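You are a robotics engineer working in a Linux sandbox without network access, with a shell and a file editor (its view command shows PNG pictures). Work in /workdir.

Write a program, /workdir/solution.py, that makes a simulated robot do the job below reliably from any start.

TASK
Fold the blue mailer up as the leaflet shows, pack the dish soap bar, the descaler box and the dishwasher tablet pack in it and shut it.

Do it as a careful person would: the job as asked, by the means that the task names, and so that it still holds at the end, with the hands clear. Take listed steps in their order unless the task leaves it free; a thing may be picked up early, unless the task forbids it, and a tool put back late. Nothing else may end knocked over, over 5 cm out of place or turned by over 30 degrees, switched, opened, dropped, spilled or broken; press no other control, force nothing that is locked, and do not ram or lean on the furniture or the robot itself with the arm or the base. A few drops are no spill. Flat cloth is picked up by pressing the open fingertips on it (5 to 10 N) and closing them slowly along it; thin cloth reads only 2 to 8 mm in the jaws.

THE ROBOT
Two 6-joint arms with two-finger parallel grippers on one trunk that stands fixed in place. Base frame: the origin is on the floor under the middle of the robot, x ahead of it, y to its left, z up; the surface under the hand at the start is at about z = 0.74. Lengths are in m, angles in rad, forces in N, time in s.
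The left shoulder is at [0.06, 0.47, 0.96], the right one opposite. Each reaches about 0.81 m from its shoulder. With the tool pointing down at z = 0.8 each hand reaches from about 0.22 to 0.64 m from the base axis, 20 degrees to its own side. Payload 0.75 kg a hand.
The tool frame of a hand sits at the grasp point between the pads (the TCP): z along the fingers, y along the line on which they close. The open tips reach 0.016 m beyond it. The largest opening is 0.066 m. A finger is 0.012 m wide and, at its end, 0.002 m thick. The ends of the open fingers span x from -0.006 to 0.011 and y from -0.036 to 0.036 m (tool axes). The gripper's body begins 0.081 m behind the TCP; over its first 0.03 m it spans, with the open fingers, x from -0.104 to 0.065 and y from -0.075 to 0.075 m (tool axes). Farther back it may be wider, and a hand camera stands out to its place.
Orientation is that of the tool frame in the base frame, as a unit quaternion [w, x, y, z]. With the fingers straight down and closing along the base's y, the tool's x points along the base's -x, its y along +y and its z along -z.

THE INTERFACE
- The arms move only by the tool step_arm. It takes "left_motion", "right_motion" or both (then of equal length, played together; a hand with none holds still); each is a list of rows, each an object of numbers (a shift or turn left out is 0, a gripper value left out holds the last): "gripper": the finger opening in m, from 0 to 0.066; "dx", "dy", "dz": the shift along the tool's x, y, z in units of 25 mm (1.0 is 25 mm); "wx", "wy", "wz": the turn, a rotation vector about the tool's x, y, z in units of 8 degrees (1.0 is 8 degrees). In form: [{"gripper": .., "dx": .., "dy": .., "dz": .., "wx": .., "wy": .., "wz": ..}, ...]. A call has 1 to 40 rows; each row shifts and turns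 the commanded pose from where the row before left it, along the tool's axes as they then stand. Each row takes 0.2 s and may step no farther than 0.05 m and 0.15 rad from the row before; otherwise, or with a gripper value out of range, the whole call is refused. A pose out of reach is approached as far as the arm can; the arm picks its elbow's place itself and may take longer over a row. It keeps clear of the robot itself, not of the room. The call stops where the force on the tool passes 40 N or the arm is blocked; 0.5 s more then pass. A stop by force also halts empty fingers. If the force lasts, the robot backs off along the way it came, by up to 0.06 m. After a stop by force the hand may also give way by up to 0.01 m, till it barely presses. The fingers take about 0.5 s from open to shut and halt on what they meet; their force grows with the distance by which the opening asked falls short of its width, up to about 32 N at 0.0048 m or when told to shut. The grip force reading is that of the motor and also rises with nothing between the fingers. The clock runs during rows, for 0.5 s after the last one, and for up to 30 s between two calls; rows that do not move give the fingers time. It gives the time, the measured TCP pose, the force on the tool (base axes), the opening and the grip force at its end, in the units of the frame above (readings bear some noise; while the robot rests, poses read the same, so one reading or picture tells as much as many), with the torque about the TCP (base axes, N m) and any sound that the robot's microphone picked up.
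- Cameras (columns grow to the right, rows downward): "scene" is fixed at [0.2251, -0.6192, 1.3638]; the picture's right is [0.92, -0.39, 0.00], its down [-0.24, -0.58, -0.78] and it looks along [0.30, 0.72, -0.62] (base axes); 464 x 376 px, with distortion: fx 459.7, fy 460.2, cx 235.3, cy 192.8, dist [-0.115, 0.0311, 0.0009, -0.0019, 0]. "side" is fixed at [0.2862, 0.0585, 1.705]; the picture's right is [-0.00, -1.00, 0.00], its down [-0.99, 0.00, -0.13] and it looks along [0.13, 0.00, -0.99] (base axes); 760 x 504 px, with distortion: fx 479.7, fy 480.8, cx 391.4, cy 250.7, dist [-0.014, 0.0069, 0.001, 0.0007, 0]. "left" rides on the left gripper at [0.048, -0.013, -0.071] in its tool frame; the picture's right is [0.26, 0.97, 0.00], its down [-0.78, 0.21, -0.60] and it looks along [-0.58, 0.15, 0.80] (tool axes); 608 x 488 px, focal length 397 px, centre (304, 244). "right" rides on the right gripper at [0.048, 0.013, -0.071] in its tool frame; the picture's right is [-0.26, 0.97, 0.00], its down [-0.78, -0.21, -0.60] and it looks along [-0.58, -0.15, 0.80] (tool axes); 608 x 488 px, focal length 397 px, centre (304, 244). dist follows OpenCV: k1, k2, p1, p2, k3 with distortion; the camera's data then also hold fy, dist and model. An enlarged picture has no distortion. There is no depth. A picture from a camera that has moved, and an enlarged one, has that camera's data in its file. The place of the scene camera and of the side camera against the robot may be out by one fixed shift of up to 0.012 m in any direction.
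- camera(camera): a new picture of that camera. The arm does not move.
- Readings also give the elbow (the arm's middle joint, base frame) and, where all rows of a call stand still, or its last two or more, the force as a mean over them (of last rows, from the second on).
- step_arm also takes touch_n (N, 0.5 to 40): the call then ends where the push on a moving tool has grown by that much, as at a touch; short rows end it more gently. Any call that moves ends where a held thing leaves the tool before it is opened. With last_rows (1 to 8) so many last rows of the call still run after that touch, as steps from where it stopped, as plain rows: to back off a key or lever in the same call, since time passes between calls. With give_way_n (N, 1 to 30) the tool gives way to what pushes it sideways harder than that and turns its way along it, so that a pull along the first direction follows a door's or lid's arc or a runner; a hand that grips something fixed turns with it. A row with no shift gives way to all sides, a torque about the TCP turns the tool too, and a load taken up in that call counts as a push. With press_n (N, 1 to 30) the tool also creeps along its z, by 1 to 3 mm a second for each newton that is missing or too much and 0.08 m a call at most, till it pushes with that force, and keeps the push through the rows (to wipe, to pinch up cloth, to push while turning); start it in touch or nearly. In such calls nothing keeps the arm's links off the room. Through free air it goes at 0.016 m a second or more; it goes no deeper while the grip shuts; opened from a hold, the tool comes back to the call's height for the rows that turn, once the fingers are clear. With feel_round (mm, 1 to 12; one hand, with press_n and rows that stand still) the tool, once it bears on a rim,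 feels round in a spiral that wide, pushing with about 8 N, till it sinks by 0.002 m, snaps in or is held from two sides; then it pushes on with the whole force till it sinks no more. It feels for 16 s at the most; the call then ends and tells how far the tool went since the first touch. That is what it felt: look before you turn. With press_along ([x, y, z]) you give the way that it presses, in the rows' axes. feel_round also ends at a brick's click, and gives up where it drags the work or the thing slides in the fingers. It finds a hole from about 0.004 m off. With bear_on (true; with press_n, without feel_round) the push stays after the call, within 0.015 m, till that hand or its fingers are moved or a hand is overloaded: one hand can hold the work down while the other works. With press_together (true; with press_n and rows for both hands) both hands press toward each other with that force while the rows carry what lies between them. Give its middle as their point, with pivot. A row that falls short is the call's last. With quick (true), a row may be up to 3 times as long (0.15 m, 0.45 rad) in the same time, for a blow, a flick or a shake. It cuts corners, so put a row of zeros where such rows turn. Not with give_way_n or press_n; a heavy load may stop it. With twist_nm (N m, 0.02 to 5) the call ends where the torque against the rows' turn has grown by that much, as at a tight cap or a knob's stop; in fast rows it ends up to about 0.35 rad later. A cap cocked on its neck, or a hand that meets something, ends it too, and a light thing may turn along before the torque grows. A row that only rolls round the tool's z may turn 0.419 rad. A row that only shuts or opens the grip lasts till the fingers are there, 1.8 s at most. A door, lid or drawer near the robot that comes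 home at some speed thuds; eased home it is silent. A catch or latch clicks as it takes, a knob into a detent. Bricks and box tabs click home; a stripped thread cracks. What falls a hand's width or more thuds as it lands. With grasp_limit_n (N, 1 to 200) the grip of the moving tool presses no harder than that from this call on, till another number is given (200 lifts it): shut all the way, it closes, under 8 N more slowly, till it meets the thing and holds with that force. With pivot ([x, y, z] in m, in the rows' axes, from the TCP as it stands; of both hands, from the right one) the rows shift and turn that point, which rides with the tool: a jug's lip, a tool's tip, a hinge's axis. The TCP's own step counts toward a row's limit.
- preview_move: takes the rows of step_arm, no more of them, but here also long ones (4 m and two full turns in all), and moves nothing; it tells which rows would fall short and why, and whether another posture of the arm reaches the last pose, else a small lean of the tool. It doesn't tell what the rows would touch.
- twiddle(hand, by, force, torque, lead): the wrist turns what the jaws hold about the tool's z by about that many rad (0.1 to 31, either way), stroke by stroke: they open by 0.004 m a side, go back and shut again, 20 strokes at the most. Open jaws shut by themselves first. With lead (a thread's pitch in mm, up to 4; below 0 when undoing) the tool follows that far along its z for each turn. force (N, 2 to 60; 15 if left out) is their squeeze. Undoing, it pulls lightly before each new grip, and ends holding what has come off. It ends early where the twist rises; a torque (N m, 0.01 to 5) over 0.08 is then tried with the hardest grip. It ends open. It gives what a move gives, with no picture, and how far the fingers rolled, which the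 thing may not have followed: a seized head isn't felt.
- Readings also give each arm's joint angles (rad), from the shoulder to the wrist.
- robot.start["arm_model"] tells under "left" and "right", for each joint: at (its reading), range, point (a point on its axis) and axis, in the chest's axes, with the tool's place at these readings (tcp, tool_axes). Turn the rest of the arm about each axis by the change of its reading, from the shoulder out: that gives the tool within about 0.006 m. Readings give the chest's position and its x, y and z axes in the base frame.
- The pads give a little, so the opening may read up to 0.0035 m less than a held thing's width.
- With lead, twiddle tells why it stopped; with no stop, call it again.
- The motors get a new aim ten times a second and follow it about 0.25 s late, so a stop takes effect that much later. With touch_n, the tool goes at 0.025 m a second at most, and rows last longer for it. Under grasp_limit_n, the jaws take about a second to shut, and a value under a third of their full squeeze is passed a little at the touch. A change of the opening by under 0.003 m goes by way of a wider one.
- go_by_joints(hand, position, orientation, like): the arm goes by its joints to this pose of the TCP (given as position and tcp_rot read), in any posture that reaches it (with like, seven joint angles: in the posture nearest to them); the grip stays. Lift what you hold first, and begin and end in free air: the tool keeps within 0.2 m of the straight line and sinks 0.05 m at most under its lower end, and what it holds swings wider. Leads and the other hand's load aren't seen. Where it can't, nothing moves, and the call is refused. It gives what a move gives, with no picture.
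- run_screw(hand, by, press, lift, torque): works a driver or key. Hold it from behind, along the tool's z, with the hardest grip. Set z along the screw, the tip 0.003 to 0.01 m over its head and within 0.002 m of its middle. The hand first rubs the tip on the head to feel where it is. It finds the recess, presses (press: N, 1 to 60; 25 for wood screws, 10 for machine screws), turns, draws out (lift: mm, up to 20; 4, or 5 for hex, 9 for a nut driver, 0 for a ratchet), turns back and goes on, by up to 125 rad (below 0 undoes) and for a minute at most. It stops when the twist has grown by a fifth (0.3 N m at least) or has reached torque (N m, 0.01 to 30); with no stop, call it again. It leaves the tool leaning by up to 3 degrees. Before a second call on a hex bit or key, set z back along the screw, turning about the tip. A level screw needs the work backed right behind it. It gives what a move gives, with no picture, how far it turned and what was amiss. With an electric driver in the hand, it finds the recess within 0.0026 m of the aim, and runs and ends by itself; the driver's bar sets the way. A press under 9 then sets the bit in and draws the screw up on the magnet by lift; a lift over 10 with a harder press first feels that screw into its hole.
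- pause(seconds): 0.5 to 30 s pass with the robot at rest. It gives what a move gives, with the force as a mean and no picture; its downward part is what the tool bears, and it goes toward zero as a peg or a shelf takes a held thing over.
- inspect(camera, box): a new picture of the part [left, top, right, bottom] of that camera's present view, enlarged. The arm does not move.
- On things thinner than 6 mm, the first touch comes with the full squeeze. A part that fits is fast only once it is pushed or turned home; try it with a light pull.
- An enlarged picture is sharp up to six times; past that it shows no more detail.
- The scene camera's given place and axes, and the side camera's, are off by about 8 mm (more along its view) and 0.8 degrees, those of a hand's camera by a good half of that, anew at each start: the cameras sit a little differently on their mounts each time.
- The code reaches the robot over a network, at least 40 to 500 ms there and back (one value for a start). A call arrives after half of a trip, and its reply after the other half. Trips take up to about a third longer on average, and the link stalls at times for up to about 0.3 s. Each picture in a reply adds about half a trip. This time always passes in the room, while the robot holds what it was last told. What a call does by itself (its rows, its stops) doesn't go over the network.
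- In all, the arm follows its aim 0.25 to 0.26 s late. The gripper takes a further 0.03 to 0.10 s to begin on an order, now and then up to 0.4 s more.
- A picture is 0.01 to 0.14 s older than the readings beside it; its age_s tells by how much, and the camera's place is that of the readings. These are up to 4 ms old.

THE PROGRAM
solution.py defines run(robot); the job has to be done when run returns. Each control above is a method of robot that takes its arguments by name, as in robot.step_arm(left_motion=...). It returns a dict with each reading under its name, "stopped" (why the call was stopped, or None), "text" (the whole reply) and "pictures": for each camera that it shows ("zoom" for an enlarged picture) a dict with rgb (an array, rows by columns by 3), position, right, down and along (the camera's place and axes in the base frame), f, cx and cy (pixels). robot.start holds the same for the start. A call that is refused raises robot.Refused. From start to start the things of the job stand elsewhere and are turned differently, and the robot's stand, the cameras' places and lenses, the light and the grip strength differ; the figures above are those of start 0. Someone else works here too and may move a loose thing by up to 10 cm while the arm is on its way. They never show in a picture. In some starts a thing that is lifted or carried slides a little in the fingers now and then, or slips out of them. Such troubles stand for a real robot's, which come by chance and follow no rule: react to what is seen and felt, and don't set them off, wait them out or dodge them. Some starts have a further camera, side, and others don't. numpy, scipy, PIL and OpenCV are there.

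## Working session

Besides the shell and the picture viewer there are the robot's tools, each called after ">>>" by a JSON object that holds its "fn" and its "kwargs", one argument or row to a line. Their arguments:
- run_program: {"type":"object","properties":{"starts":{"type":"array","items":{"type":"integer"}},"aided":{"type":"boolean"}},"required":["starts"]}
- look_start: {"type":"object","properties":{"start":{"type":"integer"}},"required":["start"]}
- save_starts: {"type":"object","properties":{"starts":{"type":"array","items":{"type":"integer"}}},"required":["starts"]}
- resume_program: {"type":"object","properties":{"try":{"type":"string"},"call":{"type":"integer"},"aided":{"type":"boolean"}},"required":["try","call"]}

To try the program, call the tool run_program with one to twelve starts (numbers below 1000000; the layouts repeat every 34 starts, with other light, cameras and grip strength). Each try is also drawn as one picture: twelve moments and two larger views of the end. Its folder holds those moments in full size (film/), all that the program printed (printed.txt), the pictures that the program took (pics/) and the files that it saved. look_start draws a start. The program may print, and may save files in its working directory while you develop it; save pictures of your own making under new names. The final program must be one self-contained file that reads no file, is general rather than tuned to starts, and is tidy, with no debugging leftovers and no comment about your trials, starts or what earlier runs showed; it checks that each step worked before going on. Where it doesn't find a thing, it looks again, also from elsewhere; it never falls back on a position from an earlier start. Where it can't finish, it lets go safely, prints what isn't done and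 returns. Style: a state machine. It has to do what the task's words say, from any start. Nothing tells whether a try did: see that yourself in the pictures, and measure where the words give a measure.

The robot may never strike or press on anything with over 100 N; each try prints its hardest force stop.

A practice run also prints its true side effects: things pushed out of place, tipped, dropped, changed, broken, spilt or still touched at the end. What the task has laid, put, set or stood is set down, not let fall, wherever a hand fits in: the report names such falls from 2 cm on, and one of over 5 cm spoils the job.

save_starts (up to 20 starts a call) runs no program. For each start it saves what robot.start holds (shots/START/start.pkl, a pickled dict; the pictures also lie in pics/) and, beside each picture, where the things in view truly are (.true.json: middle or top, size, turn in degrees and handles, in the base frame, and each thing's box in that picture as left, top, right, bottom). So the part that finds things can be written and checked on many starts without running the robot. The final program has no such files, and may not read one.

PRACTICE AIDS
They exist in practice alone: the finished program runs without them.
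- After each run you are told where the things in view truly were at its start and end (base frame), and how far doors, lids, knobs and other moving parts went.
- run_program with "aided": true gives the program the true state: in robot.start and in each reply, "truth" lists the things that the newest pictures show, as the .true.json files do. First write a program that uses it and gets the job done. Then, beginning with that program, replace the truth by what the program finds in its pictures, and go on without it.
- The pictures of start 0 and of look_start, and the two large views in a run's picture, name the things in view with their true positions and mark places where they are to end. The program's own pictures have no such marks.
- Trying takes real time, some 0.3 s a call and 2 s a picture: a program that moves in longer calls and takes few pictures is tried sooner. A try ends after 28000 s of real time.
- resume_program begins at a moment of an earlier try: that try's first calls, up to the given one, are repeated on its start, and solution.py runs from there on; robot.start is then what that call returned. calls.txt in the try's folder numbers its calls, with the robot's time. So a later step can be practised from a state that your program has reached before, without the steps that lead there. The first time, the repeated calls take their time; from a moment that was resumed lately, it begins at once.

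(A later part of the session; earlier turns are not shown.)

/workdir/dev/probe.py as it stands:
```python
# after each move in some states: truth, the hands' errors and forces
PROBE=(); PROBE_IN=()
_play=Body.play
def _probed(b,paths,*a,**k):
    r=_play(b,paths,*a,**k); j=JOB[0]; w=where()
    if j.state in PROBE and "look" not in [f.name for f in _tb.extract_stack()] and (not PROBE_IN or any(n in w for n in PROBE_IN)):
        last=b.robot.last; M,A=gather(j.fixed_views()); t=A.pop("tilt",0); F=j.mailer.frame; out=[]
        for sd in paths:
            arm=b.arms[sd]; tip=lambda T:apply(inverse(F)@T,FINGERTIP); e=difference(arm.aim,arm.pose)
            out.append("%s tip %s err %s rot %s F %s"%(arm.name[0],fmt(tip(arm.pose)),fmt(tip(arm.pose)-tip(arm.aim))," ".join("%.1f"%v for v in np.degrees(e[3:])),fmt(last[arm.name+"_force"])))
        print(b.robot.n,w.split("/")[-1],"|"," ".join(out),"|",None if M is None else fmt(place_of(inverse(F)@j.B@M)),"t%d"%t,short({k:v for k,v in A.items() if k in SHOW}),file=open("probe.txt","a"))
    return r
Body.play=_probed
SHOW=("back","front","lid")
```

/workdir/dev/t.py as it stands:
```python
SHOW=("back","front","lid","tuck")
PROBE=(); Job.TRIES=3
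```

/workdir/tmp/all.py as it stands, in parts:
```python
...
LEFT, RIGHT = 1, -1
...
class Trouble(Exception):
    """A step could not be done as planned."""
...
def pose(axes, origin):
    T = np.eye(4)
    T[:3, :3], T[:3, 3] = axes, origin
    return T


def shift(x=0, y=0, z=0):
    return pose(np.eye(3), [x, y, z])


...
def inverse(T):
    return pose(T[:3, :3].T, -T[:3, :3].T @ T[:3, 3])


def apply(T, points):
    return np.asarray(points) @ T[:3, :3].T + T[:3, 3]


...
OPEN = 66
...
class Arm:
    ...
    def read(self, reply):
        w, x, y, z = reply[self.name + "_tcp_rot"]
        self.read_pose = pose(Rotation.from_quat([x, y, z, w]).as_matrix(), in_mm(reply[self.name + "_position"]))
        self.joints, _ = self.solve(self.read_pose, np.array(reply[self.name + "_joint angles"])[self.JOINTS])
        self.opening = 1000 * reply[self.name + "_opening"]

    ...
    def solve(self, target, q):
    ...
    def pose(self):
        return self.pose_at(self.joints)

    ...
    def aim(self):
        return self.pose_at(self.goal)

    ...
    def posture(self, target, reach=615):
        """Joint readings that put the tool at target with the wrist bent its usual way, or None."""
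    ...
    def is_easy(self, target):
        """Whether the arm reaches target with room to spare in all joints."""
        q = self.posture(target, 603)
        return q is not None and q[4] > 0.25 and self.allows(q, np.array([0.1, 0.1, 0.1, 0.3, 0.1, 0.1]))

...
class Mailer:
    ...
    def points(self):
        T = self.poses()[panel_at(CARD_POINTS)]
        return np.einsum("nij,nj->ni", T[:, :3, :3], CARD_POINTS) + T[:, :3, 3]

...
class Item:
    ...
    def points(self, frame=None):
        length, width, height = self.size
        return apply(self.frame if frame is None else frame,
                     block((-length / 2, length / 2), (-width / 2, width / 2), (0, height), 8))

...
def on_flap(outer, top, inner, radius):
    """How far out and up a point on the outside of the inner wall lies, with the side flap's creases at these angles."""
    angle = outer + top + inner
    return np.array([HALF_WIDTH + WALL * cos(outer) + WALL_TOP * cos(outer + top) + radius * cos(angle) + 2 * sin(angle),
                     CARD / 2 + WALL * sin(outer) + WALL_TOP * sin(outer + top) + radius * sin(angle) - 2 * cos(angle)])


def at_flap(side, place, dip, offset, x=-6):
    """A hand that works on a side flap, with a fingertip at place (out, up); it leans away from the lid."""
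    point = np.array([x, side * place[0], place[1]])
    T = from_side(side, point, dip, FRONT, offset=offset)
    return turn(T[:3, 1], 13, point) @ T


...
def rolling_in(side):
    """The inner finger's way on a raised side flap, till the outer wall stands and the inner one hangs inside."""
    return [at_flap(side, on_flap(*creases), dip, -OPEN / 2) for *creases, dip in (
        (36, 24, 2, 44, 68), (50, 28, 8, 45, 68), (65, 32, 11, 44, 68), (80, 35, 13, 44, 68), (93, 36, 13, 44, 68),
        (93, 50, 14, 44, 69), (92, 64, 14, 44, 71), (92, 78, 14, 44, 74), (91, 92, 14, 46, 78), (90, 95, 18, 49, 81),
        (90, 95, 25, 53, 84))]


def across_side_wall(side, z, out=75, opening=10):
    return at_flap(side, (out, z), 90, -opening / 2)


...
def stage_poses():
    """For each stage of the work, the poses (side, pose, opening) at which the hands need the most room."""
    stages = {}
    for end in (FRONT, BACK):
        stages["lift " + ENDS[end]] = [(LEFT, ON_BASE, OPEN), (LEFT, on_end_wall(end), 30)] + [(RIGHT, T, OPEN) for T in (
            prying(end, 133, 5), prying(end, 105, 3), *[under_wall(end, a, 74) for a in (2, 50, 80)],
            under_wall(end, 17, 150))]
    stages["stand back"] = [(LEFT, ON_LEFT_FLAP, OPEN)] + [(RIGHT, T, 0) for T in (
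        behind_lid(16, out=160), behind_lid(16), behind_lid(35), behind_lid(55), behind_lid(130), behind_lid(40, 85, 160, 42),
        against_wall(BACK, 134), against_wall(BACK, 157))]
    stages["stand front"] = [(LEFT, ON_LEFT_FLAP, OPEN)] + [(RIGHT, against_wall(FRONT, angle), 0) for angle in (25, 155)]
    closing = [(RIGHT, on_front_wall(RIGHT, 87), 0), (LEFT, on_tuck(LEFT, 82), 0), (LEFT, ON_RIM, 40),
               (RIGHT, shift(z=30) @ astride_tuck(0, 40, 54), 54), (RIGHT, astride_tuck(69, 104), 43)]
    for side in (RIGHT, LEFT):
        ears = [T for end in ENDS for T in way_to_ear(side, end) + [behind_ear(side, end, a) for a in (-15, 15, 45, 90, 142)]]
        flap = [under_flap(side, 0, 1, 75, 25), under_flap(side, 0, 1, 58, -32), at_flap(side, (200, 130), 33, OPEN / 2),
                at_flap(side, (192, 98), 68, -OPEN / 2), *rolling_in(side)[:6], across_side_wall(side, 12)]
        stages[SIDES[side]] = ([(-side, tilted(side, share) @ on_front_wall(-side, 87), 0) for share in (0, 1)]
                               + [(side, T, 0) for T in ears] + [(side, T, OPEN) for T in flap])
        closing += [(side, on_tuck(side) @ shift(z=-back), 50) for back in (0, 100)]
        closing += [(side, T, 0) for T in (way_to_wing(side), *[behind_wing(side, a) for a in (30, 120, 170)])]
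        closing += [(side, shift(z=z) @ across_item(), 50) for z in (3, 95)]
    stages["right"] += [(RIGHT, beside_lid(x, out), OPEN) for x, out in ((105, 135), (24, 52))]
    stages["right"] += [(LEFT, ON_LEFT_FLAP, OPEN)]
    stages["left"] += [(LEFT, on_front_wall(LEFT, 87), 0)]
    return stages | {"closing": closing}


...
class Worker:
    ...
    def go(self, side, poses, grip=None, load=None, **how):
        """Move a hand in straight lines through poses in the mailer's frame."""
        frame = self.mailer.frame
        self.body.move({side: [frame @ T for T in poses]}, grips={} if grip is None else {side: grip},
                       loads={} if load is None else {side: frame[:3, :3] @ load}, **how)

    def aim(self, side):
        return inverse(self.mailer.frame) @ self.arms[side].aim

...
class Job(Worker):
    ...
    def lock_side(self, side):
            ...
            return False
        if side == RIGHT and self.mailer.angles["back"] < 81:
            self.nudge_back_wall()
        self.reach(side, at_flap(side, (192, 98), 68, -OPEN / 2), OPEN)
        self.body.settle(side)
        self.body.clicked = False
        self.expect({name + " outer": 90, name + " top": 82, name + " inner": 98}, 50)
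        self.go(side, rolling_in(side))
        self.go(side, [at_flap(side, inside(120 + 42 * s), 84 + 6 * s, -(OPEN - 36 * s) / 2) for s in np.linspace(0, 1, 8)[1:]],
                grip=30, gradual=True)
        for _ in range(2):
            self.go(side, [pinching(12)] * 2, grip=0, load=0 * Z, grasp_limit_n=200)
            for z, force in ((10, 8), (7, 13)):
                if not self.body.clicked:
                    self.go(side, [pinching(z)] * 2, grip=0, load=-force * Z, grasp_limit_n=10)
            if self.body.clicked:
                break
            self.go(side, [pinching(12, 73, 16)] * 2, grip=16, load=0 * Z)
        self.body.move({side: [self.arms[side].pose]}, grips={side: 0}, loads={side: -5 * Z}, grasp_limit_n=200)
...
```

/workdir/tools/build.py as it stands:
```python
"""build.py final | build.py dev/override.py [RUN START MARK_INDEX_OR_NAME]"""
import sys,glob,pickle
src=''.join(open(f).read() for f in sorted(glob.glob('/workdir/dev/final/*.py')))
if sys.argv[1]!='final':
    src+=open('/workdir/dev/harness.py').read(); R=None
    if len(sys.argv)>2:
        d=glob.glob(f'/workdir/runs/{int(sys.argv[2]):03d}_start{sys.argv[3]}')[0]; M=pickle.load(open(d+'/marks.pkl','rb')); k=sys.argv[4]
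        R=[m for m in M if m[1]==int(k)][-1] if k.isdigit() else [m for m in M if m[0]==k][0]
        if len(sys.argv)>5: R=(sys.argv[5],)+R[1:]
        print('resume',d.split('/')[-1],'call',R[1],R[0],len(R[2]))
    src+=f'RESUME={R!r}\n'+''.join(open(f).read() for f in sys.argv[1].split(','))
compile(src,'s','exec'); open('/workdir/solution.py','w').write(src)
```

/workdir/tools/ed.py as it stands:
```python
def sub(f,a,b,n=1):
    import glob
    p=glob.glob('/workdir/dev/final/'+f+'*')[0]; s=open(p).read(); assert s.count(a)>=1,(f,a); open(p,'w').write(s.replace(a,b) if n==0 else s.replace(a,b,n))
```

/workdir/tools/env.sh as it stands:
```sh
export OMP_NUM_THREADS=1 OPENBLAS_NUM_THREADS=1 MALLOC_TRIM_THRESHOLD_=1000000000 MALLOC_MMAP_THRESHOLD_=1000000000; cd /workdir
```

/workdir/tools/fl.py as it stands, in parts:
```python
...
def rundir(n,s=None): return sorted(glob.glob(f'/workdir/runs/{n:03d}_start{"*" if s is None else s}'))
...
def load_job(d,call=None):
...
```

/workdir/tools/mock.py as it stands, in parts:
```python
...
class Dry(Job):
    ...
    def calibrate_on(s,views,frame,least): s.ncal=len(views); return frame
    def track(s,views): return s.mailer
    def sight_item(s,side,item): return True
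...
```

View /workdir/tmp/a.png

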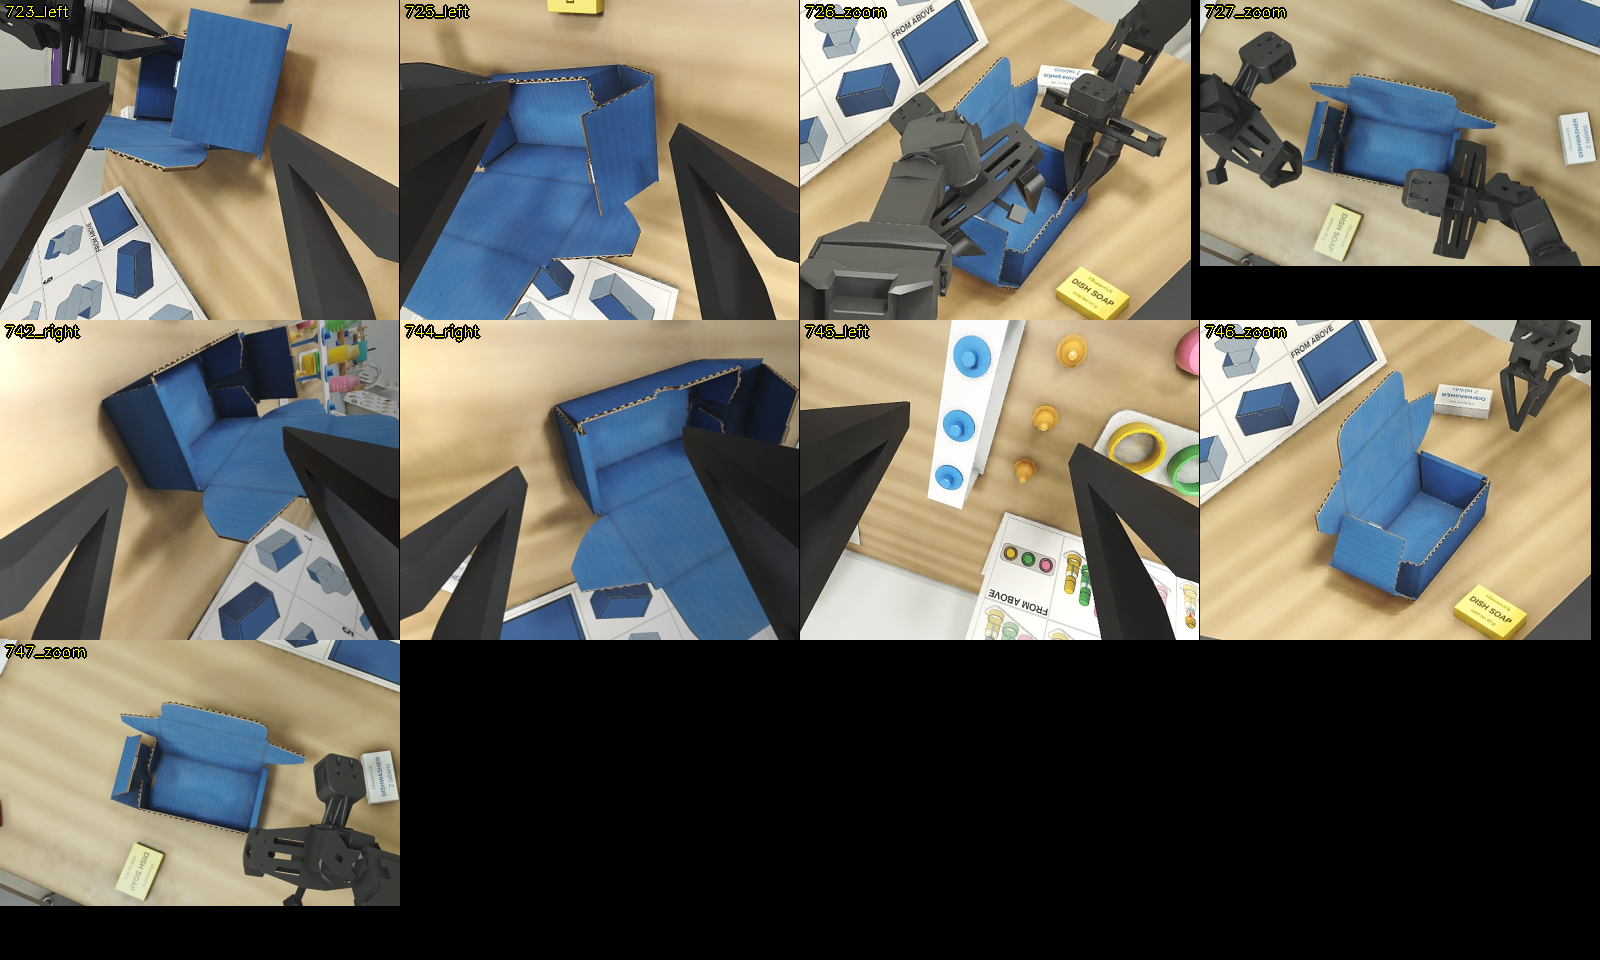

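```bash
cd /workdir; . tools/env.sh; cat > tmp/q.py <<'EOF'
exec(open('/workdir/tools/fl.py').read())
np.set_printoptions(precision=2)
d=rundir(73,139)[0]
j=load_job(d,590); a=j.arms[LEFT]; F=j.mailer.frame
print(a.limits.T, a.offsets, apply(inverse(a.tool),a.points[4]))
def inside(angle):
    top = np.interp(angle, [120, 165], [88, 84]); return on_flap(90, top, angle - top, 54)
P=[at_flap(LEFT, inside(120 + 42 * s), 84 + 6 * s, -(OPEN - 36 * s) / 2) for s in np.linspace(0, 1, 8)[1:]]+[across_side_wall(LEFT,z) for z in (20,12,7)]+[shift(x=-10) @ across_side_wall(LEFT,100, 78)]
q=a.posture(F@rolling_in(LEFT)[-1])
for T in P:
    q,f=a.solve(inverse(a.base)@F@T,q+a.offsets); q=q-a.offsets; print(q,f,a.posture(F@T) is not None, a.is_easy(j.places['left']@T))
EOF
python3 tmp/q.py | head -c 3000
```

```text
[[-3.05 -1.82  0.03 -3.05 -1.83 -3.05]
 [ 3.05  1.22  3.11  3.05  2.2   3.05]] [ 0.02 -0.   -0.   -0.04 -0.04 -0.01] [  -0.08   -0.   -199.65]
[ 1.06  1.11  0.65 -0.16  1.27 -1.79] True True True
[ 1.06  1.14  0.62 -0.16  1.29 -1.79] True True True
[ 1.06  1.15  0.59 -0.17  1.31 -1.8 ] True True True
[ 1.06  1.17  0.57 -0.17  1.33 -1.8 ] True True False
[ 1.06  1.18  0.55 -0.17  1.35 -1.8 ] True True False
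[ 1.06  1.19  0.54 -0.18  1.37 -1.81] True False False
[ 1.06  1.2   0.53 -0.18  1.39 -1.81] True False False
[ 1.06  1.13  0.64 -0.18  1.34 -1.8 ] True True True
[ 1.06  1.15  0.64 -0.18  1.32 -1.8 ] True True True
[ 1.06  1.16  0.64 -0.18  1.32 -1.8 ] True True False
[ 1.07  1.01  0.63 -0.18  1.48 -1.82] True True True
```

```bash
cd /workdir; . tools/env.sh; cat > tmp/e1.py <<'EOF'
exec(open('/workdir/tools/ed.py').read())
sub('75','''def across_side_wall(''','''def squeezing_in(side):
    """The inner finger's further way, while the hand closes on the wall."""
    poses = []
    for share in np.linspace(0, 1, 8)[1:]:
        top = 88 - 3.7 * share
        poses.append(at_flap(side, on_flap(90, top, 120 + 42 * share - top, 54), 84 + 6 * share, 18 * share - OPEN / 2))
    return poses


def across_side_wall(''')
sub('75','*rolling_in(side)[:6], across_side_wall(side, 12)]','*rolling_in(side)[:6], across_side_wall(side, 12)]')
sub('75','''+ [(side, T, 0) for T in ears] + [(side, T, OPEN) for T in flap])''','''+ [(side, T, 0) for T in ears + squeezing_in(side)[-1:]] + [(side, T, OPEN) for T in flap])''')
sub('90','''        def inside(angle):
            top = np.interp(angle, [120, 165], [88, 84])
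            return on_flap(90, top, angle - top, 54)

''','')
sub('90','''        self.go(side, [at_flap(side, inside(120 + 42 * s), 84 + 6 * s, -(OPEN - 36 * s) / 2) for s in np.linspace(0, 1, 8)[1:]],
                grip=30, gradual=True)
''','''        if self.arms[side].pose[2, 3] > self.arms[side].aim[2, 3] + 15:
            raise Trouble(f"the {name} flap has caught on something")
        self.go(side, squeezing_in(side), grip=30, gradual=True)
''')
EOF
python3 tmp/e1.py
grep -h "lock_side:1917" runs/073_*/moves.txt | sed 's/lock_side:1917//' | cut -c1-120 | head -24
sed -i 's/    def track(s,views): return s.mailer/    def track(s,views): return s.mailer.changed(s.mailer.frame@on_table(*RNG.normal(size=3)*[2,2,0.6])) if NOISE else s.mailer/; s/^VERB=os.environ.get(.V.)/VERB=os.environ.get("V"); NOISE=os.environ.get("N"); RNG=np.random.default_rng(int(NOISE or 0))/' tools/mock.py
(N=1 python3 tools/mock.py 3 7 > tmp/m1.txt 2>&1 & N=1 python3 tools/mock.py 8 20 > tmp/m2.txt 2>&1; wait); cat tmp/m1.txt tmp/m2.txt | head -c 3000
```

```text
421 664s  | L -47 39 33 e 1 1 -1 r2.2 F -1 4 15 g2 | R -9 -63 36 e -3 -0 0 r1.0 F -2 -4 3 g66 | 
499 804s  | L -4 62 37 e 2 0 1 r0.3 F -2 3 2 g66 | R -46 -32 45 e 1 -5 -2 r2.4 F -1 -4 10 g2 | 
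496 752s  | L -48 42 31 e 3 6 -2 r3.1 F -2 4 15 g2 | R -4 -62 37 e 2 0 1 r0.9 F -1 -2 2 g66 | 
593 927s  | L -1 60 39 e 5 -2 3 r0.5 F -3 7 2 g66 | R -49 -33 44 e -3 -8 -2 r3.5 F -2 -2 10 g2 | 
630 982s  | L -0 62 38 e 6 -0 3 r0.6 F -4 7 2 g66 | R -52 -32 45 e -1 -1 -1 r3.3 F 0 0 16 g2 | 
678 1050s  | L -2 51 70 e 4 -12 35 r3.3 F -6 9 22 g66 | R -53 -34 46 e -3 -1 0 r2.7 F -1 1 20 g2 | 
463 670s  | L -48 41 32 e 1 1 -1 r2.1 F -2 4 16 g2 | R -7 -62 41 e -1 1 5 r1.1 F -2 -4 3 g66 | 
541 798s  | L -4 61 37 e 2 -1 2 r1.1 F -2 4 3 g66 | R -48 -32 46 e 1 -5 -1 r2.5 F -1 -3 9 g2 | 
469 712s  | L -47 40 33 e 1 2 -1 r1.9 F -2 3 16 g2 | R -4 -60 39 e 2 2 4 r0.8 F -1 -3 3 g66 | 
547 848s  | L -4 61 40 e 2 -2 4 r1.1 F -1 4 3 g66 | R -47 -32 46 e 1 -4 -1 r2.6 F -1 -2 7 g2 | 
420 670s  | L -46 40 32 e 1 1 -1 r2.2 F -1 3 16 g2 | R -5 -61 38 e 1 1 2 r0.6 F -2 -2 2 g66 | 
498 808s  | L -3 61 41 e 3 -2 6 r1.5 F -1 3 3 g66 | R -48 -31 45 e 1 -4 -1 r2.2 F -1 -3 10 g2 | 
497 760s  | L -47 41 32 e 2 4 -1 r3.5 F -3 4 18 g2 | R -4 -62 37 e 2 1 1 r0.5 F -2 -3 3 g66 | 
585 907s  | L -3 61 39 e 3 -2 4 r1.1 F -3 6 2 g66 | R -48 -33 45 e -1 1 -1 r2.9 F -1 -0 16 g2 | 
496 745s  | L -48 41 34 e 2 0 1 r2.4 F 0 3 17 g2 | R -6 -62 38 e -0 1 2 r0.6 F -2 -3 2 g66 | 
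574 878s  | L -4 62 40 e 2 -0 5 r0.8 F -2 4 2 g66 | R -50 -32 45 e 1 -5 -1 r2.6 F -1 -2 6 g3 | 
489 825s  | L -46 40 32 e 2 2 -1 r1.7 F -2 4 15 g2 | R -5 -62 38 e 1 1 3 r0.6 F -2 -3 3 g66 | 
567 970s  | L -6 61 38 e 0 -2 2 r0.7 F -1 3 4 g66 | R -46 -31 46 e -0 -2 -0 r2.5 F -1 -2 13 g2 | 
446 695s  | L -48 40 33 e 2 1 -1 r1.7 F -2 3 14 g2 | R -2 -61 38 e 4 1 3 r1.4 F -1 -3 3 g66 | 
524 832s  | L -4 62 39 e 2 -1 4 r0.6 F -3 6 3 g66 | R -48 -31 46 e -0 -3 0 r2.1 F -2 -1 6 g2 | 
452 643s  | L -48 41 32 e 3 3 -1 r2.2 F -2 5 15 g2 | R -4 -62 38 e 2 0 2 r0.6 F -2 -4 3 g66 | 
534 774s  | L -2 63 38 e 4 0 3 r0.5 F -1 2 2 g66 | R -49 -33 47 e -0 -2 0 r2.6 F -2 -3 12 g2 | 
start 3 [ 325. -175.   12.] front 195 right -495 rack 245.0
   park lay the  15 descaler left [600. 150.   0.]
   park lay the  15 dishwash right [ 525. -375.    0.]
   park lay the  0 dish soa left [495. 135.   0.]
   park fold the 15 dish soa left [285. 210.  90.]
    [ 365 -130    0] [335 -70   0] [ 365 -130    0] [365 -80   0] [345 -40   0] [ 365 -130    0] [425 -50 -10] cal 27 calls 448 pics 283 t 1323 cpu 46
     fold the left wing fold_wing rack 8
start 7 [ 298. -124.   -1.] front 200 right -495 rack 255.0
   park lay the  15 descaler left [600. 180.  30.]
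   park lay the  15 dishwash right [ 465. -360.    0.]
   park lay the  35 dish soa left [255. 180. 120.]
    [ 415 -100   10] [335 -80 -10] [395 -70   0] [395 -70   0] [365 -20   0] [395 -70   0] [415 -30 -10] cal 26 calls 436 pics 282 t 1280 cpu 28
     raise the left wall raise_side rack 4
     raise the left wall raise_side q5 12
     fold the left wing fold_wing rack 8
start 8 [353. -85.  -5.] front 240 right -445 rack 260.0
   park lay the  15 descaler left [615. 165.   0.]
   park lay the  15 dish soa left [330. 285.  30.]
    [375 -80   0] [375 -50   0] [365 -70 -20] [385 -40 -10] [355 -10 -10] [365 -70 -20] [365  20   0] cal 27 calls 421 pics 277 t 1243 cpu 25
start 20 [372.  11.  -2.] front 165 right -450 rack 300.0
   park lay the  15 descaler left [600. 225.  30.]
   park lay the  15 dishwash right [ 495. -300.   30.]
   park lay the  15 dish soa left [315. 300.  90.]
    [375 -40   0] [375 -40   0] [375 -40   0] [375 -40   0] [365 -20   0] [375 -40   0] [375  10   0] cal 28 calls 423 pics 274 t 1232 cpu 26
```

```bash
cd /workdir; . tools/env.sh; python3 tools/build.py dev/aid.py,dev/probe.py,dev/t.py; (N=2 nice python3 tools/mock.py $(seq 0 33) > tmp/mall.txt 2>&1 &)
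```

```text
(no output)
```

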